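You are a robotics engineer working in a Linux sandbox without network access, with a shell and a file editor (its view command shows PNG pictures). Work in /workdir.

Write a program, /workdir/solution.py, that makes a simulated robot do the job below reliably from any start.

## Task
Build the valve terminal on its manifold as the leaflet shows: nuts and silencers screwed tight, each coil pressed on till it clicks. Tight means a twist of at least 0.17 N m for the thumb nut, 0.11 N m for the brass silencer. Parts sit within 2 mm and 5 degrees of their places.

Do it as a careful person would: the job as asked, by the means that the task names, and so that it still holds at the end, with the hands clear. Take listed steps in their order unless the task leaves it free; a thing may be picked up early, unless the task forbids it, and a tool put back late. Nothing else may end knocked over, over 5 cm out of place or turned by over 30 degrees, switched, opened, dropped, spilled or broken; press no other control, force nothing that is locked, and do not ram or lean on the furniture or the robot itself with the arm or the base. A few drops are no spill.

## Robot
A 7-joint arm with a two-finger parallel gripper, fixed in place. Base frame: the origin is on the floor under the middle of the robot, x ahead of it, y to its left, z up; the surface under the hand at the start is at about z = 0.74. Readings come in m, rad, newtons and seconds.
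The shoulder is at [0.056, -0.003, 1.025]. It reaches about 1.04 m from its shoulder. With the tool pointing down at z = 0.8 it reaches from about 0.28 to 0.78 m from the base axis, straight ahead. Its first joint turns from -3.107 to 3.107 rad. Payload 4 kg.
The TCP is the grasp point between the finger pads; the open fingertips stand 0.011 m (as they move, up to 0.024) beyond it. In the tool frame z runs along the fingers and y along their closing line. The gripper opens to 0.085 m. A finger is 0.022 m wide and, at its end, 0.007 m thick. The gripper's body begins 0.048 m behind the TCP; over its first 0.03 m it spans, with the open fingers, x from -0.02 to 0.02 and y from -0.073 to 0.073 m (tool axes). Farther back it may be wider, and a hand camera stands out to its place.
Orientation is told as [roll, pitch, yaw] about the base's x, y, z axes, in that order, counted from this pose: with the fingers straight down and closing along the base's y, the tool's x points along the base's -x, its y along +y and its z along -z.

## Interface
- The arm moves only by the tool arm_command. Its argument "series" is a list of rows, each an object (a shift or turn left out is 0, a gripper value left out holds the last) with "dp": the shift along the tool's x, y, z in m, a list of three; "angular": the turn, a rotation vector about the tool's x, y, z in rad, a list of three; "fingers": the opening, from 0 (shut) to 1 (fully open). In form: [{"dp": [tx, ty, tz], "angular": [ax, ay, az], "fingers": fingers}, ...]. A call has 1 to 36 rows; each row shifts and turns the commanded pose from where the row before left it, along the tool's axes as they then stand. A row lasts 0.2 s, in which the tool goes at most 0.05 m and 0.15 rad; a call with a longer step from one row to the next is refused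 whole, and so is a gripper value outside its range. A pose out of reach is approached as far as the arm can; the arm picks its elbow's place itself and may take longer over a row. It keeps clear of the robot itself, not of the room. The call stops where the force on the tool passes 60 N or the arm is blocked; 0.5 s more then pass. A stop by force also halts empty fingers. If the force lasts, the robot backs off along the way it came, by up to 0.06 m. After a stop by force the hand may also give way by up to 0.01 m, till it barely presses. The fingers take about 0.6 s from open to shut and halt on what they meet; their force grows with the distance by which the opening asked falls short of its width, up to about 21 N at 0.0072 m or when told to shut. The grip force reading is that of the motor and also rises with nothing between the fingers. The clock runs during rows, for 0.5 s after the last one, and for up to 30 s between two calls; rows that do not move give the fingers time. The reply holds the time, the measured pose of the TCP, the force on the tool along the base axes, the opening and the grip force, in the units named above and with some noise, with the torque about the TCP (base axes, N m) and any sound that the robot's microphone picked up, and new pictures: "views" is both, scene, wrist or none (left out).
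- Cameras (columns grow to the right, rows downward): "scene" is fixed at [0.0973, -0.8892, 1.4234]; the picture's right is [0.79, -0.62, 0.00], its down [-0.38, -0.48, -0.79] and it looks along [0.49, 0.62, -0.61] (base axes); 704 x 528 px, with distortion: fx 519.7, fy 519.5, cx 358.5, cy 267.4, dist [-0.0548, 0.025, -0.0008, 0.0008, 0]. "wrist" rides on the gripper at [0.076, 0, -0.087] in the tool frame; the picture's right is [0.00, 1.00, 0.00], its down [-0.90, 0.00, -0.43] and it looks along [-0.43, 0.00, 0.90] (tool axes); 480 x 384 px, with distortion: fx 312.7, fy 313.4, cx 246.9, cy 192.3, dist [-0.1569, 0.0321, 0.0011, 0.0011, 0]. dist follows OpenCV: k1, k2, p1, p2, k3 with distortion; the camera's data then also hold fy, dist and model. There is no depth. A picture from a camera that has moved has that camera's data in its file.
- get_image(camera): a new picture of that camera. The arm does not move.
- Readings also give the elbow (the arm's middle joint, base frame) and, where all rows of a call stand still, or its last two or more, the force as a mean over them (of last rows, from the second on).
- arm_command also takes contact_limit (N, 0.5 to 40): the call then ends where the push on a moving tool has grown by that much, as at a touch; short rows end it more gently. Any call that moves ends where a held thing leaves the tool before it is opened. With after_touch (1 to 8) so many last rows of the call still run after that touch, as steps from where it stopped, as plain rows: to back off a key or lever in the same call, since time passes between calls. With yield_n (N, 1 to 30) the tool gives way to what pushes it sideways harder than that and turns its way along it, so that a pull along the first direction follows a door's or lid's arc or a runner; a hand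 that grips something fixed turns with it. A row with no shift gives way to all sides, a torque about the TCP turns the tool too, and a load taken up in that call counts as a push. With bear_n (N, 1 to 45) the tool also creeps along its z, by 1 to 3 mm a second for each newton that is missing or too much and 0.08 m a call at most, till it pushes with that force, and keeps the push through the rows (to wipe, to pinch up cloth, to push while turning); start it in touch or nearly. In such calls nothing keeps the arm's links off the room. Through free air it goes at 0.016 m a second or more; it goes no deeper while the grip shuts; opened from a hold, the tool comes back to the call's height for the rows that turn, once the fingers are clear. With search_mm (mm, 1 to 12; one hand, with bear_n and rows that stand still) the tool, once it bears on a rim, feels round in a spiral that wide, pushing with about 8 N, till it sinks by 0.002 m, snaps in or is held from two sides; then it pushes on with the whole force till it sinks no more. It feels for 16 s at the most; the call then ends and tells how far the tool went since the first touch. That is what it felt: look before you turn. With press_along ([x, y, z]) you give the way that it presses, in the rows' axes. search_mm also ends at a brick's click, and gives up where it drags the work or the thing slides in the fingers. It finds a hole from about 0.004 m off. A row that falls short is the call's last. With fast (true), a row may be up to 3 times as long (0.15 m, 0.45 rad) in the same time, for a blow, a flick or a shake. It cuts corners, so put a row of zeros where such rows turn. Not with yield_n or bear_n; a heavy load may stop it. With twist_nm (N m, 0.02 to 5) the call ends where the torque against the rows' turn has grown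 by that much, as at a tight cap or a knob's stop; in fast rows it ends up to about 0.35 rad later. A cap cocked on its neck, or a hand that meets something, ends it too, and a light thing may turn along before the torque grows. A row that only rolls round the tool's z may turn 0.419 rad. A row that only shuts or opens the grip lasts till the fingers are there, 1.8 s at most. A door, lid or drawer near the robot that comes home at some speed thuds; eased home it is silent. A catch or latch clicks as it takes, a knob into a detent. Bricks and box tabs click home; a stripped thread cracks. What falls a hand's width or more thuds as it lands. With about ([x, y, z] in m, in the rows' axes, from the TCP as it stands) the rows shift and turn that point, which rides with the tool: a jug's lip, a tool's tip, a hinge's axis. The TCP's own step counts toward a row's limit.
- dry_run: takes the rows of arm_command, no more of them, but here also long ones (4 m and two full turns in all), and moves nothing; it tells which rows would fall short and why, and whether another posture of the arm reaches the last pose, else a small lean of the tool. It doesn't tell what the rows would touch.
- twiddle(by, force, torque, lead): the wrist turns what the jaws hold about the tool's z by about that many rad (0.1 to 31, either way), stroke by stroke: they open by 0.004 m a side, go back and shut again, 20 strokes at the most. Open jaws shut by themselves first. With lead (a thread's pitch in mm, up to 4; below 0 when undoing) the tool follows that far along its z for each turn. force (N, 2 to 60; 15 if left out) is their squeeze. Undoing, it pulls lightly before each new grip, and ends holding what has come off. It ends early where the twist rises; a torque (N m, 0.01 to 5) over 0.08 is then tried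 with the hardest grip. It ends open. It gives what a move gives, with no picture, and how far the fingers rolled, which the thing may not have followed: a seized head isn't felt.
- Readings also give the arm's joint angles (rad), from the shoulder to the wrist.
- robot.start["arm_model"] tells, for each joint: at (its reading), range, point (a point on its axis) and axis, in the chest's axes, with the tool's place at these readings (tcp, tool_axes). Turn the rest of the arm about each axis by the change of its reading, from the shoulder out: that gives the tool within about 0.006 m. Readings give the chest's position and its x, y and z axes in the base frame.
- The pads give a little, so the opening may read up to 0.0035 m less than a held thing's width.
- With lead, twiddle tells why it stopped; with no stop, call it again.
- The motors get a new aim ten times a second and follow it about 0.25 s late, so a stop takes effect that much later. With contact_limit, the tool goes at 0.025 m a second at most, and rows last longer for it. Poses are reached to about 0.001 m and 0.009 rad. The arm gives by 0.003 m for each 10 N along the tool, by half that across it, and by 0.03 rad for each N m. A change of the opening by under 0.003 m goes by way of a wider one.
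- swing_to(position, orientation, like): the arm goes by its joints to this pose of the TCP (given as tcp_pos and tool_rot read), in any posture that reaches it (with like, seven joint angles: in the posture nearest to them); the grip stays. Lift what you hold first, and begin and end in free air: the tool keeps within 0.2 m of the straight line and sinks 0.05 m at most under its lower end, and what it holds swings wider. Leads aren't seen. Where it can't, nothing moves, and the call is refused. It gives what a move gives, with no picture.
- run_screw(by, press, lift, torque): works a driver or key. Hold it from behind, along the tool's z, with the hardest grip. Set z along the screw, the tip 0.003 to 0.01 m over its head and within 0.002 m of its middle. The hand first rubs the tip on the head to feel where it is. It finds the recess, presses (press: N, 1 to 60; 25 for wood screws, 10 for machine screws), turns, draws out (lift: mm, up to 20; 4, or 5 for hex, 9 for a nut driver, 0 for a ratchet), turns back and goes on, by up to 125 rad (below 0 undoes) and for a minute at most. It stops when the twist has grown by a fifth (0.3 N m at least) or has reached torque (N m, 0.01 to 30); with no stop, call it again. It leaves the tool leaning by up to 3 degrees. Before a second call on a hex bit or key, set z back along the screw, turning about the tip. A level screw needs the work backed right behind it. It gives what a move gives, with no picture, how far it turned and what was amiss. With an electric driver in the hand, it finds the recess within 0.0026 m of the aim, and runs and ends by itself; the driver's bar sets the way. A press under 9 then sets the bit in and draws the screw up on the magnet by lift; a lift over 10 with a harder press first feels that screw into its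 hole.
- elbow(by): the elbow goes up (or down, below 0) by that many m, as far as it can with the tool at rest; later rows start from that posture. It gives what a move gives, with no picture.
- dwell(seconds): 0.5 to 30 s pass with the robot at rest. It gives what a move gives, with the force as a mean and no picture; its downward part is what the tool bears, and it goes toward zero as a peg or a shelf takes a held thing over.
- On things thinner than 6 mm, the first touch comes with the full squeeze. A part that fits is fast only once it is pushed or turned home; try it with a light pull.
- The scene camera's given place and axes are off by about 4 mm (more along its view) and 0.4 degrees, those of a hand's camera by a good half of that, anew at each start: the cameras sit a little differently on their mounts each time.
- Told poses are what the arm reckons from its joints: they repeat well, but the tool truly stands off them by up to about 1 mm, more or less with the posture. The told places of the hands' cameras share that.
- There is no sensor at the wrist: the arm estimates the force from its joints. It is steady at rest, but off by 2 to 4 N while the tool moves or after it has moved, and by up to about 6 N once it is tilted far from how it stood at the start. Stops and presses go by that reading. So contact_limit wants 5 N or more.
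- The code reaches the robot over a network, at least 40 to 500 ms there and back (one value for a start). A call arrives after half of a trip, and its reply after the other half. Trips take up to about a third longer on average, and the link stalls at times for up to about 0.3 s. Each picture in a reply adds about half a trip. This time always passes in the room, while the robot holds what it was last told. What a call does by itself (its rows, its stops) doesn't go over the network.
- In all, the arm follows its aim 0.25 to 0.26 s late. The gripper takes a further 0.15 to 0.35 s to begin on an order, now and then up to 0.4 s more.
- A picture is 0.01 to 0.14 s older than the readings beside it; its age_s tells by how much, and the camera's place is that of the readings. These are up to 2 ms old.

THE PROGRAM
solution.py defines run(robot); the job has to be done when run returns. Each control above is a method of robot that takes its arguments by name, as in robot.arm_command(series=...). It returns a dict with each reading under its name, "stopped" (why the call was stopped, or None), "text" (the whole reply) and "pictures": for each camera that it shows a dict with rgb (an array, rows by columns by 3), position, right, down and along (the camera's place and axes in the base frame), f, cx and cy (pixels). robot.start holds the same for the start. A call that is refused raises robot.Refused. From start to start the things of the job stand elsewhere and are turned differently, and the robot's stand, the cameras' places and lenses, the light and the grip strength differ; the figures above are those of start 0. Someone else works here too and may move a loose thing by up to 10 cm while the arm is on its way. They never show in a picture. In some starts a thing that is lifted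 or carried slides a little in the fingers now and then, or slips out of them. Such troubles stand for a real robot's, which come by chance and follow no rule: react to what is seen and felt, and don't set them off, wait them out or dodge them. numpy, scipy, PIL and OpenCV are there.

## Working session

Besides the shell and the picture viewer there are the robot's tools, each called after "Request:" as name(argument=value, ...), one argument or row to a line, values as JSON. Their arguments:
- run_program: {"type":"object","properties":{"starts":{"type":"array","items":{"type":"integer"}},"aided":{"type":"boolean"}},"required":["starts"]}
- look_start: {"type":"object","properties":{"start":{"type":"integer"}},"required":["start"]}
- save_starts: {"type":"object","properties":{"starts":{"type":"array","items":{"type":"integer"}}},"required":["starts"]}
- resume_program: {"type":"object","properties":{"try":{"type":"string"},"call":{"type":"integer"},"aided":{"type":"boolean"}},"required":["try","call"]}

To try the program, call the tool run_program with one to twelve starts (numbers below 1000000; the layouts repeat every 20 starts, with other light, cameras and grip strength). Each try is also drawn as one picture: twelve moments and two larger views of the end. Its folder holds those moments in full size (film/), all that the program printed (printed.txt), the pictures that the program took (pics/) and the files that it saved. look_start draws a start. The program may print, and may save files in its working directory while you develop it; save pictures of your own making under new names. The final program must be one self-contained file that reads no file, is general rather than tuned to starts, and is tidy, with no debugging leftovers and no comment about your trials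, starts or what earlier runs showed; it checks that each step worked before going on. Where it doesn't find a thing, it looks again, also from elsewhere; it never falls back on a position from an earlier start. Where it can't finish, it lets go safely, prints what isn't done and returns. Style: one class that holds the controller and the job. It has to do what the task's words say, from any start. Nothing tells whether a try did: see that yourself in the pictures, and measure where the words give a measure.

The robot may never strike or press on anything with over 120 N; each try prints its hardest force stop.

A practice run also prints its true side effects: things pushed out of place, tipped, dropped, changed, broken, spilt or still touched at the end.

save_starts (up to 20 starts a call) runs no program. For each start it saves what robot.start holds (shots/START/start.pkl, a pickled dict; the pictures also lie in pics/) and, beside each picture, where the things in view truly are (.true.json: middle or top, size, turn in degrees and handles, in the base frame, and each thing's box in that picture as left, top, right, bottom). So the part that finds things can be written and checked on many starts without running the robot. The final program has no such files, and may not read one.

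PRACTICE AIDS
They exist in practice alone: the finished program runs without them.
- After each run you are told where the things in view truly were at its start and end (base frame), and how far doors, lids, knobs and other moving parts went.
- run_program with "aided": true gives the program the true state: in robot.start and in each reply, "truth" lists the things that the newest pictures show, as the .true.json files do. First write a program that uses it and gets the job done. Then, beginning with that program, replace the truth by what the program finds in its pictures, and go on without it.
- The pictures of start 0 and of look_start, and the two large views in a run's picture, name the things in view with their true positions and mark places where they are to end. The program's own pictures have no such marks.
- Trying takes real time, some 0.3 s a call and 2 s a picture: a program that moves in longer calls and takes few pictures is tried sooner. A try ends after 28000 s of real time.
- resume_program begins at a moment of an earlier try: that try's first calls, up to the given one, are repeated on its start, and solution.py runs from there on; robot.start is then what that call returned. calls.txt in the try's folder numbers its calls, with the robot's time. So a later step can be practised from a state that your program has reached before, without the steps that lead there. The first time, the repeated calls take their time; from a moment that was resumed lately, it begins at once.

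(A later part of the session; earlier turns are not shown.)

```bash
cd /workdir && cut -c1-220 runs/012_start0/printed.txt | head -150; cat dev/x1.py
```

```text
[3 380] plan thumb nut [ 497. -553.  757.] tilt 0.0 m0.84 final c0.8 w24/42 a[ 0.  0. 10.] p0
[10 390] pick True true[-0.2  0.1 27.6] t0 w23.2 [ 0.2  0.  -0.3]
[13 394]   hand [(0.71, array([-0.1, -0.1,  0. , -0. , -0. , -0. ])), (0.71, array([-0.1, -0.1,  0. , -0. , -0. , -0. ]))] true[-0.4  0.7 -0.1] t0
[15 396]   lower 0.1 xy [-0.   0.2] [-0.8, 0.2, 6.2] False
[15 396] fed True j7 0.213 T [0.11, 0.25, -0.04] F [-0.8, 0.2, 6.2] w23.2 g20.6 [-0.2  0.3 36.8] tilt 0.2 [([0.55, -0.3, 0.827], -74.0, 0)]
[19 403] gripped j7 2.059 T [-0.18, 0.01, 0.01] F [-0.2, 1.1, 0.2] w23.2 g4.7 [-0.1  0.1 29.3] tilt 0.2 [([0.55, -0.3, 0.827], -74.0, 0)]
     ! 20 arm_command ['stopped in row 6: the torque grew by the amount asked; the commanded pose is now the measured one']
[21 405] stroke False j7 0.829 T [-0.02, 0.02, 0.06] F [0.2, 1.3, -0.1] w23.2 g4.7 [ 0.2 -0.  28.4] tilt 0.3 [([0.55, -0.3, 0.826], -175.0, 0)]
[25 411] gripped j7 2.344 T [-0.11, 0.17, 0.01] F [-0.4, -0.5, 0.4] w23.6 g4.8 [ 0.2 -0.5 29.7] tilt 0.2 [([0.55, -0.3, 0.826], -175.0, 0)]
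     ! 26 arm_command ['stopped in row 9: the torque grew by the amount asked; the commanded pose is now the measured one']
[27 415] stroke False j7 -0.105 T [-0.08, 0.16, 0.02] F [0.1, 0.4, 0.4] w23.6 g5.3 [ 0.2 -0.3 27.9] tilt 0.3 [([0.55, -0.3, 0.826], 13.0, 0)]
[31 422] gripped j7 2.091 T [0.06, -0.02, 0.04] F [-0.4, 0.1, 0.1] w23.6 g9.5 [-0.4  0.5 29.3] tilt 0.4 [([0.55, -0.3, 0.826], 14.0, 0)]
[33 427] stroke True j7 -2.265 T [-0.03, 0.09, -0.05] F [-1.2, 0.2, 2.7] w23.2 g9.6 [-0.5  0.5 28.7] tilt 0.0 [([0.55, -0.3, 0.825], 58.0, 0)]
[37 435] gripped j7 1.532 T [0.15, -0.08, -0.08] F [-0.6, -1.6, 0.4] w23.6 g20.4 [-0.4  0.2 28.8] tilt 0.2 [([0.55, -0.3, 0.825], 58.0, 0)]
     ! 38 arm_command ['stopped in row 5: the torque grew by the amount asked; the commanded pose is now the measured one']
[39 437] stroke False j7 0.485 T [-0.08, 0.03, 0.05] F [-0.9, 0.1, 0.4] w23.6 g20.0 [ 0.2 -0.1 28.7] tilt 0.3 [([0.55, -0.3, 0.825], -35.0, 0)]
[43 444] gripped j7 2.278 T [0.18, -0.08, -0.07] F [-0.5, -0.8, 0.0] w23.2 g3.0 [ 0.  -0.3 29.5] tilt 0.2 [([0.55, -0.3, 0.825], -35.0, 0)]
     ! 44 arm_command ['stopped in row 4: the torque grew by the amount asked; the commanded pose is now the measured one']
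[45 445] stroke False j7 1.496 T [-0.08, -0.15, 0.04] F [-0.9, 1.1, 1.1] w23.6 g3.4 [ 0.2  0.7 28.5] tilt 0.1 [([0.55, -0.3, 0.824], -97.0, 0)]
[49 449] up j7 1.51 T [0.0, -0.12, -0.05] F [-0.7, -0.4, -0.4] w31.2 g0.0 [ 0.   0.4 72.5] tilt 0.1 [([0.55, -0.3, 0.824], -97.0, 0)]
[49 449] CHECK A
[52 454] plan thumb nut [ 754. -573.  749.] tilt 0.0 m0.89 final None
[52 454] plan thumb nut [ 754. -573.  749.] tilt 0.0 m0.89 stage c5.4 w24/42 a[-4.  0. 17.] p45
[59 466] pick True true[-0.5  1.4 27.6] t0 w24.0 [-0.2  0.  -0.5]
[62 475]   hand [(0.27, array([ 0.4, -0. ,  0. , -0. , -0. , -0. ])), (0.29, array([-0.2, -0. ,  1. , -0. ,  4.6, -0. ]))] true[-0.3  0.7  0.8] t0
[66 480]   lower -1.2 xy [-0.4 -0.1] [0.7, 0.1, 3.4] False
[72 488] plan thumb nut [411.  70. 749.] tilt 0.0 m0.85 final c0.5 w24/42 a[ 0.  0. 10.] p0
[79 500] pick True true[-0.9 -0.2 27.6] t0 w23.6 [-0.6  0.   0.7]
[83 505]   hand [(0.69, array([-0. , -0.1,  0.1, -0. ,  0. ,  0. ])), (0.69, array([-0. , -0.1,  0.1, -0. ,  0. ,  0. ]))] true[-0.3  0.9 -0.9] t0
[85 508]   lower 0.7 xy [-0.3  0.6] [-1.8, 0.9, 6.7] False
[85 508] fed True j7 0.18 T [-0.04, 0.0, 0.0] F [-1.8, 0.9, 6.7] w23.2 g21.0 [ 0.1  0.1 38.4] tilt 0.4 [([0.55, -0.08, 0.827], -93.0, 0)]
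[85 508] CHECK B
[89 515] gripped j7 1.798 T [0.17, -0.13, -0.11] F [0.3, -0.5, -0.5] w23.2 g4.2 [-0.2 -0.  29.4] tilt 0.3 [([0.55, -0.08, 0.827], -93.0, 0)]
     ! 90 arm_command ['stopped in row 14: the torque grew by the amount asked; the commanded pose is now the measured one']
[90 520] stroke False j7 -2.276 T [-0.1, 0.09, 0.0] F [-0.6, -0.5, -0.5] w23.2 g5.0 [-0.2  0.4 28.4] tilt 0.3 [([0.55, -0.08, 0.826], -45.0, 0)]
[95 529] hard j7 1.29 T [-0.09, -0.05, -0.01] F [2.1, 0.4, -1.0] w23.6 g20.8 [-0.2  0.3 29.8] tilt 0.3 [([0.55, -0.08, 0.826], -45.0, 0)]
[96 538] slow True j7 -0.026 T [-0.34, -0.03, -0.05] F [-0.4, 1.1, 0.4] w23.6 g20.4 [ 0.2  0.2 29.7] tilt 0.1 [([0.55, -0.08, 0.826], -131.0, 0)]
[97 539]   dwell j7 -0.026 T [-0.31, -0.02, -0.06] F [-0.2, 0.8, 0.6] w23.6 g21.0 [ 0.2  0.1 29.7] tilt 0.1 [([0.55, -0.08, 0.826], -131.0, 0)]
[98 546] slow True j7 -1.286 T [-0.2, -0.04, 0.05] F [-0.5, 0.3, 0.1] w23.6 g20.8 [ 0.2 -0.  29.5] tilt 0.3 [([0.55, -0.08, 0.826], 142.0, 0)]
[99 547]   dwell j7 -1.285 T [-0.16, -0.02, 0.03] F [-0.2, 0.1, 0.2] w23.6 g21.1 [ 0.2 -0.  29.5] tilt 0.3 [([0.55, -0.08, 0.826], 142.0, 0)]
[100 554] slow True j7 -2.508 T [-0.1, -0.22, -0.11] F [-1.3, 0.1, -0.4] w23.6 g21.0 [ 0.   0.1 29.4] tilt 0.1 [([0.55, -0.08, 0.825], 56.0, 0)]
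[101 555]   dwell j7 -2.508 T [-0.11, -0.18, -0.11] F [-1.2, 0.3, -0.3] w23.6 g20.5 [ 0.   0.1 29.4] tilt 0.1 [([0.55, -0.08, 0.825], 56.0, 0)]
[103 557]   more j7 -2.525 T [-0.07, -0.21, -0.07] F [-1.2, -0.1, -0.3] w23.6 g21.1 [ 0.   0.1 29.4] tilt 0.1 [([0.55, -0.08, 0.825], 55.0, 0)]
[105 559]   more j7 -2.538 T [-0.07, -0.15, -0.04] F [-1.0, -0.3, 0.0] w23.6 g20.7 [ 0.   0.1 29.4] tilt 0.1 [([0.55, -0.08, 0.825], 54.0, 0)]
[107 561]   more j7 -2.557 T [0.0, -0.2, -0.04] F [-0.9, -0.7, 0.2] w23.6 g20.9 [ 0.   0.1 29.4] tilt 0.1 [([0.55, -0.08, 0.825], 53.0, 0)]
[109 563] open j7 -2.557 T [-0.02, -0.21, -0.05] F [-0.9, -0.6, 0.3] w31.6 g0.1 [ 0.   0.1 29.4] tilt 0.1 [([0.55, -0.08, 0.825], 53.0, 0)]
[112 566] up j7 -2.557 T [0.01, -0.03, 0.02] F [-0.4, -0.5, -0.6] w31.6 g0.0 [-0.5  0.6 74.7] tilt 0.1 [([0.55, -0.08, 0.825], 53.0, 0)]
[118 579] gripped j7 2.196 T [-0.05, -0.04, -0.06] F [-1.2, 0.6, -1.1] w23.6 g4.1 [-0.2  0.4 28.9] tilt 0.5 [([0.55, -0.3, 0.824], -97.0, 0)]
     ! 119 arm_command ['stopped in row 3: the torque grew by the amount asked; the commanded pose is now the measured one']
[119 580] stroke False j7 1.731 T [0.03, 0.15, -0.06] F [-1.8, 1.8, 0.8] w23.2 g4.1 [-0.2  2.  27.3] tilt 0.1 [([0.55, -0.3, 0.824], -130.0, 0)]
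[124 586] hard j7 2.553 T [-0.01, -0.08, -0.05] F [-0.1, 2.2, 0.5] w23.2 g20.6 [ 0.3 -0.1 29.5] tilt 0.2 [([0.55, -0.3, 0.824], -130.0, 0)]
[125 594] slow True j7 1.11 T [-0.08, -0.05, -0.11] F [-0.6, 0.5, -1.3] w23.2 g21.1 [-0.1 -0.4 29.3] tilt 0.2 [([0.55, -0.3, 0.824], 144.0, 0)]
[126 595]   dwell j7 1.11 T [-0.13, -0.05, -0.16] F [-0.5, 0.7, -1.1] w23.2 g20.9 [-0.1 -0.4 29.3] tilt 0.2 [([0.55, -0.3, 0.824], 144.0, 0)]
[127 602] slow True j7 -0.304 T [0.03, 0.16, 0.02] F [-2.4, 1.9, 0.3] w23.2 g21.2 [-0.3 -0.1 29. ] tilt 0.2 [([0.55, -0.3, 0.824], 59.0, 0)]
[128 603]   dwell j7 -0.304 T [0.04, 0.17, 0.03] F [-2.3, 1.8, 0.2] w23.2 g20.8 [-0.3 -0.1 29. ] tilt 0.2 [([0.55, -0.3, 0.824], 59.0, 0)]
[129 610] slow True j7 -1.672 T [-0.09, 0.0, -0.04] F [-3.2, 1.9, -0.2] w23.2 g20.9 [ 0.1  0.1 28.9] tilt 0.2 [([0.55, -0.3, 0.824], -26.0, 0)]
[130 611]   dwell j7 -1.672 T [-0.09, -0.03, -0.04] F [-3.1, 1.8, -0.4] w23.2 g20.4 [ 0.1  0.1 28.9] tilt 0.2 [([0.55, -0.3, 0.824], -26.0, 0)]
[132 613]   more j7 -1.686 T [-0.08, -0.04, -0.08] F [-3.1, 2.0, -0.1] w23.2 g21.1 [ 0.1 -0.  28.9] tilt 0.2 [([0.55, -0.3, 0.824], -27.0, 0)]
[134 615]   more j7 -1.702 T [-0.08, 0.01, -0.09] F [-2.8, 1.8, -0.5] w23.2 g20.9 [ 0.1 -0.  28.9] tilt 0.3 [([0.55, -0.3, 0.824], -28.0, 0)]
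[136 616]   more j7 -1.717 T [-0.22, -0.04, -0.09] F [-2.9, 2.6, -0.2] w23.2 g20.5 [ 0.1 -0.  28.9] tilt 0.2 [([0.55, -0.3, 0.824], -29.0, 0)]
[138 619] open j7 -1.723 T [0.02, 0.11, -0.05] F [-0.1, 0.1, -0.2] w31.2 g0.2 [ 0.4 -0.6 29.8] tilt 0.2 [([0.55, -0.3, 0.824], -29.0, 0)]
[141 622] up j7 -1.696 T [-0.12, -0.43, -0.12] F [-1.8, 0.5, 0.2] w31.2 g0.1 [-0.1 -0.7 74. ] tilt 0.2 [([0.55, -0.3, 0.824], -29.0, 0)]
[141 622] CHECK nuts
[141 622] END
                                                                                                                                                                                                                            
def main(j):
    j._find_station(); r=j.robot
    def rep(tag):
        t=[(t['centre'],t['yaw'],t['tilt']) for t in r.truth if t['name']==KIND[0] and norm(np.array(t['centre'][:2])*1000-j.tool[:2,3])<20]
        j.say(tag,'j7',j.reply['joint angles'][6],'T',j.reply['torque'],'F',j.reply['contact_force'],f'w{j.opening:.1f} g{j.reply["grasp_force"]}',(j.tool[:3,3]-AX[0][:3,3]).round(1),'tilt',round(180-deg(j.tool),1),t)
    KIND=['thumb nut']; AX=[None]
    def roll(angle,rate=.41,lead=0,**o):
        n=int(abs(angle)/rate)+1
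        return j._follow([j.aim@turn(angle*k/n*Z)@shift(z=lead*angle/2/PI*k/n) for k in range(1,n+1)],**o)
    def rewind(width,tipz):
        j._grip(width+7)
        roll(j.reply['joint angles'][6]-2.8)
        yaw=j._lean_and_yaw(j.aim)[1]
        j._slide(moved_to(turn(yaw*Z)@DOWN,AX[0][:3,3]+(tipz+fingertip(width))*Z))
    def place(kind,seat):
        KIND[0]=kind; AX[0]=seat
        goal=j._fetch(kind,seat); ok=j._feed(goal); rep('fed %s'%ok); p=j.held; j.held=None; p.pose=goal; p.built=True; return p
    def tighten(width,tipz,twist):
        for k in range(10):
            rewind(width,tipz); j._grip(width-3); rep('gripped')
            ok=roll(5.6,lead=1,twist_nm=.06); rep('stroke %s'%ok)
            if not ok: break
        rewind(width,tipz); j._grip(0); j._note(r.dwell(seconds=.5)); rep('hard')
        for k in range(3):
            ok=roll(1.5,rate=.05,lead=1,twist_nm=twist); rep('slow %s'%ok); j._note(r.dwell(seconds=.5)); rep('  dwell')
            if not ok: break
        for k in range(3):
            roll(.02); j._note(r.dwell(seconds=.5)); rep('  more')
        j._grip(width+7); j._note(r.dwell(seconds=.5)); rep('open')
        j._slide(j.aim@shift(z=-HOVER),12); j._snap(); rep('up')
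    A=j._seat(*STUDS[1],38); B=j._seat(*STUDS[0],38)
    place('thumb nut',A)
    for k,sq in enumerate((3,3,5,8,2)):
        rewind(24,5); j._grip(24-sq); rep('gripped'); ok=roll(5.6,lead=1,twist_nm=.06); r.get_image(camera='wrist'); rep('stroke %s'%ok)
    j._grip(31); j._slide(j.aim@shift(z=-HOVER),12); j._snap(); rep('up'); j.check('A')
    place('thumb nut',B); j.check('B'); tighten(24,5,.25)
    AX[0]=A; j._travel(moved_to(j.aim,A[:3,3]+75*Z),31); j._slide(moved_to(j.aim,A[:3,3]+30*Z),4,contact_limit=8); tighten(24,5,.25); j.check('nuts')
```

```bash
cd /workdir && wc -l src/*.py dev/*.py && cat dev/build.sh dev/harness.py
```

```text
   377 src/1_head.py
   362 src/2_arm.py
   415 src/3_parts.py
   240 src/4_hand.py
    73 src/5_job.py
    52 dev/ba.py
    43 dev/base.py
    22 dev/calib.py
    32 dev/col.py
    51 dev/collect.py
    13 dev/ex1.py
    37 dev/ex2.py
    19 dev/ex3.py
    26 dev/ex4.py
    35 dev/ex5.py
    39 dev/ex6.py
    27 dev/geo.py
    86 dev/harness.py
    42 dev/load.py
    45 dev/mech.py
     8 dev/montage.py
    40 dev/per1.py
    31 dev/per2.py
    11 dev/per3.py
    39 dev/per4.py
    12 dev/per5.py
    19 dev/per6.py
    12 dev/per7.py
    19 dev/per8.py
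    30 dev/plan1.py
     9 dev/tri.py
    37 dev/x1.py
  2303 total
#!/bin/bash
# usage: build.sh [extra.py|-] [state.pkl]   -> dev solution with logging
cd /workdir
cat src/[0-9]*.py dev/harness.py > solution.py
if [ -n "$1" ] && [ "$1" != "-" ]; then cat $1 >> solution.py; fi
if [ -n "$2" ]; then python -c "
import base64,zlib,sys
print('STATE=%r'%base64.b64encode(zlib.compress(open('$2','rb').read())).decode())" >> solution.py; fi
python -m pyflakes solution.py 2>/dev/null | head; python -c "import ast;ast.parse(open('solution.py').read())"


import pickle, base64, zlib, traceback, time as _time
STATE = None
class Proxy:
    def __init__(s, r): s.r = r; s.n = 0; s.start = r.start; s.Refused = r.Refused; s.truth = []
    def __getattr__(s, k):
        f = getattr(s.r, k)
        def g(**a):
            s.n += 1; r = f(**a)
            if r.get('truth'): s.truth = r['truth']
            extra = [l[:110] for l in r['text'].split('\n') if l and not l.startswith(('time','tcp_pos','tool_rot','contact_force','width','grasp_force','joint','elbow','chest','torque','mean force','truth','picture','age'))]
            if k != 'get_image' and extra and not (k == 'elbow' or 'changed by as much' in extra[0] and len(extra) == 1): print('     !', s.n, k, extra)
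            return r
        return g
def deg(p): return round(float(np.degrees(np.arccos(np.clip(p[2, 2], -1, 1)))), 1)
class Dev(ValveTerminalJob):
    def __init__(s, robot):
        s.tiles = []; s.saved = []
        super().__init__(robot)
    def say(s, *a): print(f'[{s.robot.n} {s.reply["time"]:.0f}]', *a)
    def true(s, kind, c):
        T = [t for t in s.robot.truth if t['name'] == kind]
        if not T: return ''
        t = min(T, key=lambda t: norm(np.array(t['centre']) * 1000 - c)); e = np.array(t['centre']) * 1000 - c
        return f'true{e.round(1)} t{t["tilt"]}' if norm(e) < 30 else ''
    def tile(s, v, kind, pose, text, size=200):
        c = apply(pose, MIDDLES[kind]); u = s._project(v, c); h = 313 * (26 if is_round(kind) else 45 if kind != 'clamp bar' else 110) / norm(c - v.pose[:3, 3]); k = size / 2 / h
        im = cv2.warpAffine(v.rgb, np.array([[k, 0, size / 2 - k * u[0]], [0, k, size / 2 - k * u[1]]]), (size, size), flags=cv2.INTER_CUBIC)
        for q in s._project(v, s._outline(SHAPES[kind], pose, v, v.hand).points): cv2.circle(im, tuple(np.int32(((q - u) * k + size / 2).round())), 0, (255, 0, 255), -1)
        cv2.putText(im, f'{s.robot.n} {text}', (2, 11), 0, .4, (255, 255, 0)); s.tiles.append(im)
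    def _snap(s):
        s.view = super()._snap(); return s.view
    def _take_stock(s, *a):
        super()._take_stock(*a); s.say('stock', [(p.kind[:5], round(float(p.match), 2), deg(p.pose)) for p in s.parts if p.match < .7 or deg(p.pose) > 0], len(s.parts)); s.check('stock')
    def _plan(s, part, goals, final=False):
        p = super()._plan(part, goals, final)
        s.say('plan', part.kind, middle_of(part).round(), 'tilt', deg(part.pose), f'm{part.match:.2f}', 'final' if final else 'stage', p and f'c{p.cost:.1f} w{p.grip.width}/{p.opening} a{p.grip.anchor.round()} p{180-deg(p.grip.pose):.0f}')
        return p
    def _pick(s, part, plan, views):
        ok = super()._pick(part, plan, views); s.tile(s.view, part.kind, part.pose, 'pick')
        s.say('pick', ok, s.true(part.kind, middle_of(part)), f'w{s.opening:.1f}', ok and (part.grip @ plan.grip.pose)[:3, 3].round(1)); return ok
    def _measure_in_hand(s):
        part = s.held; g = part.grip; r = super()._measure_in_hand()
        d = lambda pose: np.r_[apply(inv(s.tool) @ pose, part.anchor) - apply(g, part.anchor), np.degrees(rotation_of(inv(s.tool) @ pose @ inv(g)))].round(1)
        s.say('  hand', [(round(float(f.match), 2), d(f.pose)) for f in r[1]], s.true(part.kind, apply(s.tool @ part.grip, MIDDLES[part.kind])))
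        s.tile(s.view, part.kind, s.tool @ part.grip, 'hand'); s.saved.append(dict(n=s.robot.n, kind=part.kind, grip=g, anchor=part.anchor, tool=s.tool, pose=s.view.pose, opening=s.opening, png=cv2.imencode('.png', s.view.rgb)[1], lens=s.view.lens, dist=s.view.dist, white=s.white, truth=s.robot.truth))
    def _lower(s, goal, *a):
        h = super()._lower(goal, *a); s.say('  lower', round(h, 1), 'xy', (s.tool @ s.held.grip - goal)[:2, 3].round(1), s.reply['contact_force'], bool(s.reply['stopped'])); return h
    def _is_seated(s, part, seat):
        ok = super()._is_seated(part, seat); s.tile(s.view, part.kind, seat, 'seat'); s.say('seated', ok, round(float(s._judge(part.kind, seat, [s.view], s._around(seat[:3, 3], part)).match), 2), s.true(part.kind, apply(seat, MIDDLES[part.kind]))); return ok
    def _still_held(s):
        ok = super()._still_held()
        if not ok: s.say('LOST', s.tool[:3, 3].round(), s.opening)
        return ok
    def _search(s, kind):
        s.say('SEARCH', kind); return super()._search(kind)
    def _install(s, kind, seat, *a):
        for p in s.parts:
            if p.built and p.kind == kind and norm(p.pose[:3, 3] - seat[:3, 3]) < 12: return p
        p = super()._install(kind, seat, *a); s.check(kind); return p
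    def check(s, name):
        s.say('CHECK', name)
        keep = {k: getattr(s, k) for k in ('mount', 'white', 'station', 'fixtures', 'parts', 'last_seen')}
        pickle.dump(keep, open(f'state{s.robot.n}.pkl', 'wb'))
    def _find_station(s):
        if STATE: vars(s).update(pickle.loads(zlib.decompress(base64.b64decode(STATE)))); s._take_stock = lambda *a: None; s._first = True; return []
        return super()._find_station()
    def _survey(s, *a):
        if getattr(s, '_first', False): s._first = False; return []
        return super()._survey(*a)
    def _view(s, picture, on_wrist=True):
        return super()._view(picture, on_wrist)
    def finish(s):
        for k in range(0, len(s.tiles), 32):
            T = s.tiles[k:k + 32]; T += [0 * T[0]] * (-len(T) % 8)
            cv2.imwrite(f'tiles{k // 32}.png', np.vstack([np.hstack(T[i:i + 8]) for i in range(0, len(T), 8)])[..., ::-1])
        pickle.dump(s.saved, open('hand.pkl', 'wb'))
def run(robot):
    np.set_printoptions(precision=2, suppress=True, linewidth=200)
    j = Dev(Proxy(robot))
    try: main(j)
    except BaseException: traceback.print_exc(file=__import__('sys').stdout)
    j.finish(); j.say('END'); print(' ' * 1600)
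def main(j):
    j.build()
```

```bash
cd /workdir && cat src/1_head.py
```

```text
"""Builds the pneumatic valve terminal on its manifold, in the order of the leaflet.

The wrist camera is calibrated on the manifold's hole pattern.  Parts are found by fitting
their shapes to the pictures, gripped where a model of the hand clears everything around
them, measured again in the fingers and fed onto their seats by touch.  A part that lies,
stands on its head or is only reached with a leaning hand is first stood on a free spot.

Lengths are in millimetres and angles in radians; a pose is a 4 x 4 matrix.
"""
from functools import lru_cache
from itertools import product
from types import SimpleNamespace as Record

import cv2
import numpy as np
from numpy.linalg import inv, norm
from scipy.optimize import least_squares
from scipy.spatial.transform import Rotation

X, Y, Z = np.eye(3)
PI = np.pi


# ---------------------------------------------------------------------------- geometry

def shift(x=0.0, y=0.0, z=0.0):
    pose = np.eye(4)
    pose[:3, 3] = x, y, z
    return pose


def turn(rotation_vector):
    pose = np.eye(4)
    pose[:3, :3] = cv2.Rodrigues(np.array(rotation_vector, float))[0]
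    return pose


def rotation_of(pose):
    return Rotation.from_matrix(pose[:3, :3]).as_rotvec()


def turn_onto(a, b):
    """The shortest rotation vector that takes the unit vector a to b."""
    axis = np.cross(a, b)
    return axis / max(norm(axis), 1e-12) * np.arctan2(norm(axis), a @ b)


def moved_to(pose, position):
    pose = pose.copy()
    pose[:3, 3] = position
    return pose


def apply(pose, points):
    return np.asarray(points, float) @ pose[:3, :3].T + pose[:3, 3]


def unit(vectors):
    return vectors / np.maximum(norm(vectors, axis=-1, keepdims=True), 1e-12)


def wrap(angle):
    return (angle + PI) % (2 * PI) - PI


def ramp(value, low, high):
    return np.clip((value - low) / (high - low), 0, 1)


def box(x, y, z, colour=None, rounded=False):
    """A solid block; each extent is a (from, to) pair, or one number for both ways."""
    low, high = np.array([sorted(e) if np.ndim(e) else (-e, e) for e in (x, y, z)], float).T
    return Record(pose=shift(*(low + high) / 2), half=(high - low) / 2, colour=colour,
                  rounded=rounded)


def rod(radius, z, colour=None, x=0.0, y=0.0):
    """A solid upright cylinder."""
    return box((x - radius, x + radius), (y - radius, y + radius), z, colour, rounded=True)


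def spot(radius, z, colour=None, x=0.0):
    """A hole's mouth or a round mark on a level face."""
    return rod(radius, (z - 0.02, z + 0.02), colour, x)


def placed(pose, solids):
    return [Record(**{**vars(s), "pose": pose @ s.pose}) for s in solids]


def distance(solids, points, far=60.0):
    """Signed distance from each point to the nearest solid, at most `far`."""
    flat = points.reshape(-1, 3)
    nearest = np.full(len(flat), far)
    low, high = flat.min(0) - far, flat.max(0) + far
    for s in solids:
        centre, axes = s.pose[:3, 3], s.pose[:3, :3]
        extent = np.abs(axes) @ s.half
        if (centre + extent < low).any() or (centre - extent > high).any():
            continue
        x, y, z = np.abs(axes.T @ (flat - centre).T)
        if s.rounded:
            side = np.hypot(x, y) - s.half[0]
        else:
            side = _outside(x - s.half[0], y - s.half[1])
        nearest = np.minimum(nearest, _outside(side, z - s.half[2]))
    return nearest.reshape(points.shape[:-1])


def _outside(a, b):
    return np.where((a > 0) & (b > 0), np.sqrt(a * a + b * b), np.maximum(a, b))


def trace(solids, eye, points):
    """At what share of the way to each point the ray from the eye meets a solid, and which."""
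    shares, indices = np.full(len(points), np.inf), np.full(len(points), -1)
    rays = points - eye
    for index, s in enumerate(solids):
        origin = (eye - s.pose[:3, 3]) @ s.pose[:3, :3]
        ray = s.pose[:3, :3].T @ rays.T + 1e-9
        middle, spread = -origin[:, None] / ray, s.half[:, None] / np.abs(ray)
        if s.rounded:
            square = ray[0] ** 2 + ray[1] ** 2
            middle[:2] = -(origin[:2] @ ray[:2]) / square
            inside = middle[0] ** 2 - (origin[:2] @ origin[:2] - s.half[0] ** 2) / square
            spread[:2] = np.sqrt(np.maximum(inside, 0))
        enters, leaves = (middle - spread).max(0), (middle + spread).min(0)
        hit = (enters < leaves) & (enters > 0) & (enters < shares)
        shares[hit], indices[hit] = enters[hit], index
    return shares, indices


def edges(solids, eye, spacing):
    """Points along the solids' edges and outlines as seen from the eye, with the edges' ways."""
    points, ways = [], []
    for s in solids:
        half, lines = s.half + 0.01, []
        if s.rounded:
            angles = np.linspace(0, 2 * PI, max(14, int(6 * half[0] / spacing)), endpoint=False)
            ring = np.c_[np.cos(angles), np.sin(angles), 0 * angles]
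            for z in (-half[2], half[2]) if half[2] > 0.5 else (half[2] * np.sign(
                    (eye - s.pose[:3, 3]) @ s.pose[:3, 2]),):
                points.append(apply(s.pose, ring * half + z * Z))
                ways.append(ring[:, [1, 0, 2]] * (-1, 1, 1) @ s.pose[:3, :3].T)
            x, y, _ = (eye - s.pose[:3, 3]) @ s.pose[:3, :3]
            spread = np.arccos(min(half[0] / max(np.hypot(x, y), 1e-6), 1))
            lines = [(np.array([np.cos(a), np.sin(a), 0]), 2)
                     for a in np.arctan2(y, x) + np.array([spread, -spread])]
        else:
            lines = [(np.roll((0, a, b), k), k) for k in range(3) for a in (-1, 1) for b in (-1, 1)]
        for middle, k in lines:
            count = min(int(2 * half[k] / spacing), 24)
            ticks = (2 * np.arange(count) + 1 - count) / max(count, 1)
            points.append(apply(s.pose, (middle + np.outer(ticks, np.eye(3)[k])) * half))
            ways.append(np.broadcast_to(s.pose[:3, k], (count, 3)))
    return np.concatenate(points), np.concatenate(ways)


def skin(solids, spacing):
    """Points spread over the surfaces of the solids."""
    points = []
    for s in solids:
        ticks = [np.linspace(-1, 1, int(2 * h / spacing) + 2) for h in s.half]
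        grid = np.stack(np.meshgrid(*ticks), -1).reshape(-1, 3)
        grid = grid[np.abs(grid).max(1) == 1]
        if s.rounded:
            grid[:, :2] = unit(grid[:, :2]) * np.abs(grid[:, :2]).max(1, keepdims=True)
        points.append(apply(s.pose, grid * s.half))
    return np.concatenate(points)


# ---------------------------------------------------------------------------- the robot

DOWN = turn(PI * Y)
SHOULDER = np.array([60.0, 0.0, 1025.0])
UPPER_ARM, FOREARM, HAND_LENGTH = 420.8, 314.3, 309.5
REACH = 724.0
FULLY_OPEN = 85.0
CAMERA_AT = np.array([76.0, 0.0, -87.0])
CAMERA_SIGHT = unit(np.array([-0.31, 0.0, 0.95]))
HOVER, RELEASE = 45.0, 8
ROW_SHIFT, ROW_TURN, ROWS_PER_CALL = 46.0, 0.145, 36


def fingertip(opening):
    """How far the fingertips stand beyond the TCP."""
    return np.sqrt(57.15 ** 2 - (opening / 2 - 5.5) ** 2) - 32.4


def finger_solids(opening):
    pad, tip = opening / 2, fingertip(opening)
    solids = []
    for side in (-1, 1):
        solids += [box(11, (side * pad, side * (pad + 7)), (tip - 38, tip)),
                   box(8, (side * (pad + 7), side * (pad + 13.5)), (tip - 38, tip - 6.5)),
                   box(14, (side * pad, side * (pad + 20)), (tip - 45, tip - 38)),
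                   box(18, (side * pad, side * (pad + 33)), (tip - 56, tip - 45)),
                   box(20, (0, side * min(pad + 43, 74)), (-50, tip - 56))]
    return solids


HAND_BODY = [box(20, 74, (-100, -50)), rod(40, (-200, -100)), rod(48, (-350, -200)),
             box((-57, -30), 22, (-121, -83)), box((37, 100), 16, (-125, -82)),
             box((37, 81), 50, (-168, -136))]
BODY_POINTS = skin(HAND_BODY, 14)


@lru_cache(maxsize=None)
def finger_points(opening, spacing):
    return skin(finger_solids(min(opening, FULLY_OPEN)), spacing)


# ---------------------------------------------------------------------------- the parts
# A part's frame lies in the middle of its foot, with z up and x along its length.

def valve_shape(colour):
    return [box(31.8, 10.8, (0, 26), colour), rod(3.6, (26, 46), x=19), spot(3, 26, "yellow", -26)]


SHAPES = {
    "seal plate": [box(31.9, 10.9, (0, 4), "green")]
    + [spot(2.8, z, x=x) for x in (-23, -11, 0, 11, 23) for z in (0, 4)],
    "blue valve": valve_shape("blue"),
    "red valve": valve_shape("red"),
    "blanking block": [box(31.85, 10.9, (0, 26), "dark")],
    "clamp bar": [box(120.8, 8.85, (0, 8), "yellow")]
    + [spot(3.5, z, x=x) for x in (-110, 110) for z in (0, 8)],
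    "thumb nut": [rod(11.8, (6, 18), "knurl"), rod(6.8, (0, 6)),
                  spot(3.1, 18, "hole"), spot(3.3, 0, "hole")],
    "solenoid coil": [rod(10.7, (0, 14.5), "dark"), rod(10.8, (14.5, 20), "yellow"),
                      rod(10.65, (20, 27), "dark"), rod(4.1, (27, 31))],
    "brass silencer": [rod(10, (17, 42), "brown"), rod(10.3, (8, 17)), rod(5, (0, 8))],
}
NEEDED = {"seal plate": 5, "clamp bar": 1, "blue valve": 2, "red valve": 2, "brass silencer": 2,
          "solenoid coil": 4, "blanking block": 1, "thumb nut": 2}
FLAT_PARTS = ("seal plate", "clamp bar")
GOOD_MATCH = 0.68
FAIR_MATCH = {kind: 0.6 if kind == "thumb nut" else 0.5 for kind in NEEDED}
SKINS = {kind: skin(shape, 4.0) for kind, shape in SHAPES.items()}
MIDDLES = {kind: (points.min(0) + points.max(0)) / 2 for kind, points in SKINS.items()}

# Each colour as log(red / green) + j log(blue / green) against the bench, with its spread of hue.
HUES = {"green": (-0.73 - 0.5j, 0.3), "blue": (-0.42 + 0.53j, 0.35), "red": (0.95 - 0.1j, 0.3),
        "yellow": (0.15 - 0.85j, 0.16), "brown": (0.32 - 0.48j, 0.13)}

# Patches on and around a nut's side: weight, radius, and offsets across and along from its head.
KNURL_PATCHES = ((0.75, 12, np.linspace(-11, 11, 12), (-4, -2, 0, 2, 4)),
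                 (0.35, 6.8, (-4, -2, 0, 2, 4), (-8.5, -9.5, -10.5)),
                 (-0.35, 6.8, (-4, -2, 0, 2, 4), (8.5, 9.5, 10.5)),
                 (-0.3, 0, (-10.5, 10.5), (-11, -9.5, 9.5, 11)),
                 (-0.45, 0, (-16.5, -15, 15, 16.5), (-4, 0, 4)))


def is_round(kind):
    return SHAPES[kind][0].rounded


def middle_of(part):
    return apply(part.pose, MIDDLES[part.kind])


def rest_attitudes(kind):
    """The ways a part may rest."""
    def spun(tilt, count, span=2 * PI):
        return [turn(k * span / count * Z) @ turn(tilt) for k in range(count)]

    if is_round(kind):
        return [np.eye(4), turn(PI * Y)] + spun(PI / 2 * Y, 16) + spun(PI / 4 * Y, 10)
    if "valve" in kind:
        return spun(0 * X, 24)
    return spun(0 * X, 48 if kind == "clamp bar" else 12, PI)


def look_alikes(part):
    """Other poses in which the part's main body would take about the same room."""
    if part.kind in FLAT_PARTS:
        turns = []
    elif is_round(part.kind):
        turns = [turn(PI * Y)]
    elif part.kind == "blanking block":
        turns = [turn(PI / 2 * X)]
    else:
        turns = [turn(a * PI * Z) @ turn(b * PI / 2 * X) for a in (0, 1) for b in range(4)][1:]
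    heights = {"thumb nut": (9, 12), "solenoid coil": (13.5,), "brass silencer": (25,)}
    poses = [part.pose @ shift(z=z) @ t @ shift(z=-z)
             for t in turns for z in heights.get(part.kind, (13,))]
    return [pose for pose in poses if pose[2, 2] > -0.7 or is_round(part.kind)]


def twins(kind, pose):
    """The poses that can't be told from this one."""
    if "valve" in kind:
        return [pose]
    if not is_round(kind):
        return [pose, pose @ turn(PI * Z)]
    first = np.arctan2(pose[2, 1], pose[2, 0])
    return [pose @ turn((first + k * PI / 12) * Z) for k in range(24)]


def list_grips(width, spins, centre, asides, depths, steepest, cost=0.0, flat=False, waist=None):
    """Tool poses in a part's frame, the fingertips aside of and past a centre (x, z).

    `asides` and `depths` stand in the order of preference, and `steepest` counts steps of
    15 degrees.  A round part must have enough of its `waist` (from, to) between the pads.
    """
    grips = []
    for spin, (i, aside), (k, depth), pitch in product(
            spins, enumerate(asides), enumerate(depths), np.arange(-steepest, steepest + 1) * PI / 12):
        slant = turn(pitch * Y) @ shift(aside) if waist else shift(aside) @ turn(pitch * Y)
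        tips = (shift(centre[0], 0, centre[1]) @ turn(spin * PI * Z) @ DOWN @ slant
                @ shift(z=depth - flat * 11 * abs(np.tan(pitch))))
        price = cost + (0.4 + 0.5 * flat) * ((i + 1) // 2) + 0.3 * k + (2 + 4 * flat) * abs(pitch)
        if waist:
            x, _, z = apply(inv(tips), np.arange(waist[0] + 0.5, waist[1])[:, None] * Z).T
            contact = np.sum((np.abs(x) < 10.5) & (z < -0.5))
            price += 3 * ramp(contact, 11, 5) if contact >= 5 else np.inf
        final = pitch == aside == 0 if waist else abs(pitch) < 0.55 and centre[0] == 0
        if price < np.inf:
            grips.append(Record(pose=tips @ shift(z=-fingertip(width)), width=width, cost=price,
                                anchor=apply(tips, (0, 0, -3)), final=final))
    return grips


def block_grips(ways_round):
    return (list_grips(64, (0.5, -0.5)[:ways_round], (0, 13), [0], (2, -2, -6), 9)
            + list_grips(22, (0, 1)[:ways_round], (0, 13), (0, -15, 15), (2, -3, -6), 4, 0.6))


VALVE_GRIPS = block_grips(2) + list_grips(8, np.arange(16) / 8, (19, 36), [0], [0], 4, 3.0)
GRIPS = {
    "seal plate": list_grips(22, [0], (0, 4), (0, -14, 14), [3.6], 3, flat=True)
    + list_grips(64, [0.5], (0, 4), [0], [3.6], 3, 3.0, flat=True),
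    "clamp bar": list_grips(18, [0], (0, 8), (22, 0, 42, -22, -42), [7.5], 2, flat=True),
    "blue valve": VALVE_GRIPS, "red valve": VALVE_GRIPS, "blanking block": block_grips(1),
    "thumb nut": list_grips(24, [0], (0, 12), (0, -6, 6), (5, 2.5, 0, -2.5), 9, waist=(6, 18)),
    "solenoid coil": list_grips(22, [0], (0, 14), (0, -6, 6), (1, 4, -3), 9, waist=(0, 27)),
    "brass silencer": list_grips(20, [0], (0, 27), (0, -6, 6), (2, -1, -4), 9, waist=(17, 42)),
}


# ---------------------------------------------------------------------------- the station
# The station's frame lies in the middle of the manifold's top face, with x towards the
# fittings at its back and y towards valve place 1.

TABLE_HEIGHT = 740.0
TABLE, BOARD = -34.0, -26.0
RESTS = {"seal plate": -18.0, "clamp bar": -16.0}
PLACES = (76, 38, 0, -38, -76)
VALVE_ORDER = ("blue valve", "red valve", "blanking block", "blue valve", "red valve")
AIR_HOLES = np.array([(x, y, 0.0) for y in PLACES for x in (-11, 0, 11)])
STUDS = ((-10, 110), (-10, -110))
PORTS = ((18, 148), (18, -148))
MANIFOLD = ([box(57, 178, (TABLE, BOARD), "ground"), box(38, 130, (BOARD, 0)),
             box(38, (130, 166), (BOARD, 0), "dark"), box(38, (-166, -130), (BOARD, 0), "dark"),
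             box((38, 56), 90, (-21, -9), "blue")]
            + [box((x - 2.5, x + 2.5), (y - 2.5, y + 2.5), (0, 12))
               for y in PLACES for x in (-23, 23)]
            + [rod(4, (BOARD, BOARD + 1), x=x, y=y) for x in (-48, 48) for y in (-170, 170)]
            + [rod(3.5, (0, 48), x=x, y=y) for x, y in STUDS])
SURVEY = ((-170, 0), (-170, 190), (-170, 380), (20, 400), (200, 350), (60, 210), (60, -200),
          (210, -330), (20, -380), (-170, -380), (-170, -190))

# How high over its seat a part meets what guides it, and how high it rests once it is guided.
LEAD_IN = {"seal plate": (12, 0), "blue valve": (8, 0), "red valve": (8, 0),
           "blanking block": (8, 0), "clamp bar": (18, 0), "thumb nut": (9.5, 5.6),
           "solenoid coil": (20, 1.5), "brass silencer": (8, 3.5)}
NEIGHBOURS = [box((-110, 170), (-900, -470), (TABLE, 0), "mixed"),
              box((70, 170), (-900, -480), (TABLE, 90), "mixed")]

# The leaflet in its own frame, the rack in that of its seal plates and the board in the bar's.
LEAFLET_POSE = shift(205, 0, TABLE) @ turn(0.524 * Y)
LEAFLET = ([box((-5, 10), 214, (0, 305), "mixed")]
           + placed(turn(-0.524 * Y), [box((0, 160), 214, (0, 3), "mixed")]))
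RACK = [box(40, 106, (-16, -8), "dark"), box(17, 104, (-8, -0.5))]
FITTINGS_BOARD = ([box(125, (-158, 22), (-18, -10), "ground")]
                  + [box((x - 4, x + 4), 17, (-10, -0.5)) for x in (-70, 70)]
                  + [rod(10, (-10, -2), x=x, y=-77) for x in (-80, -35)])
```

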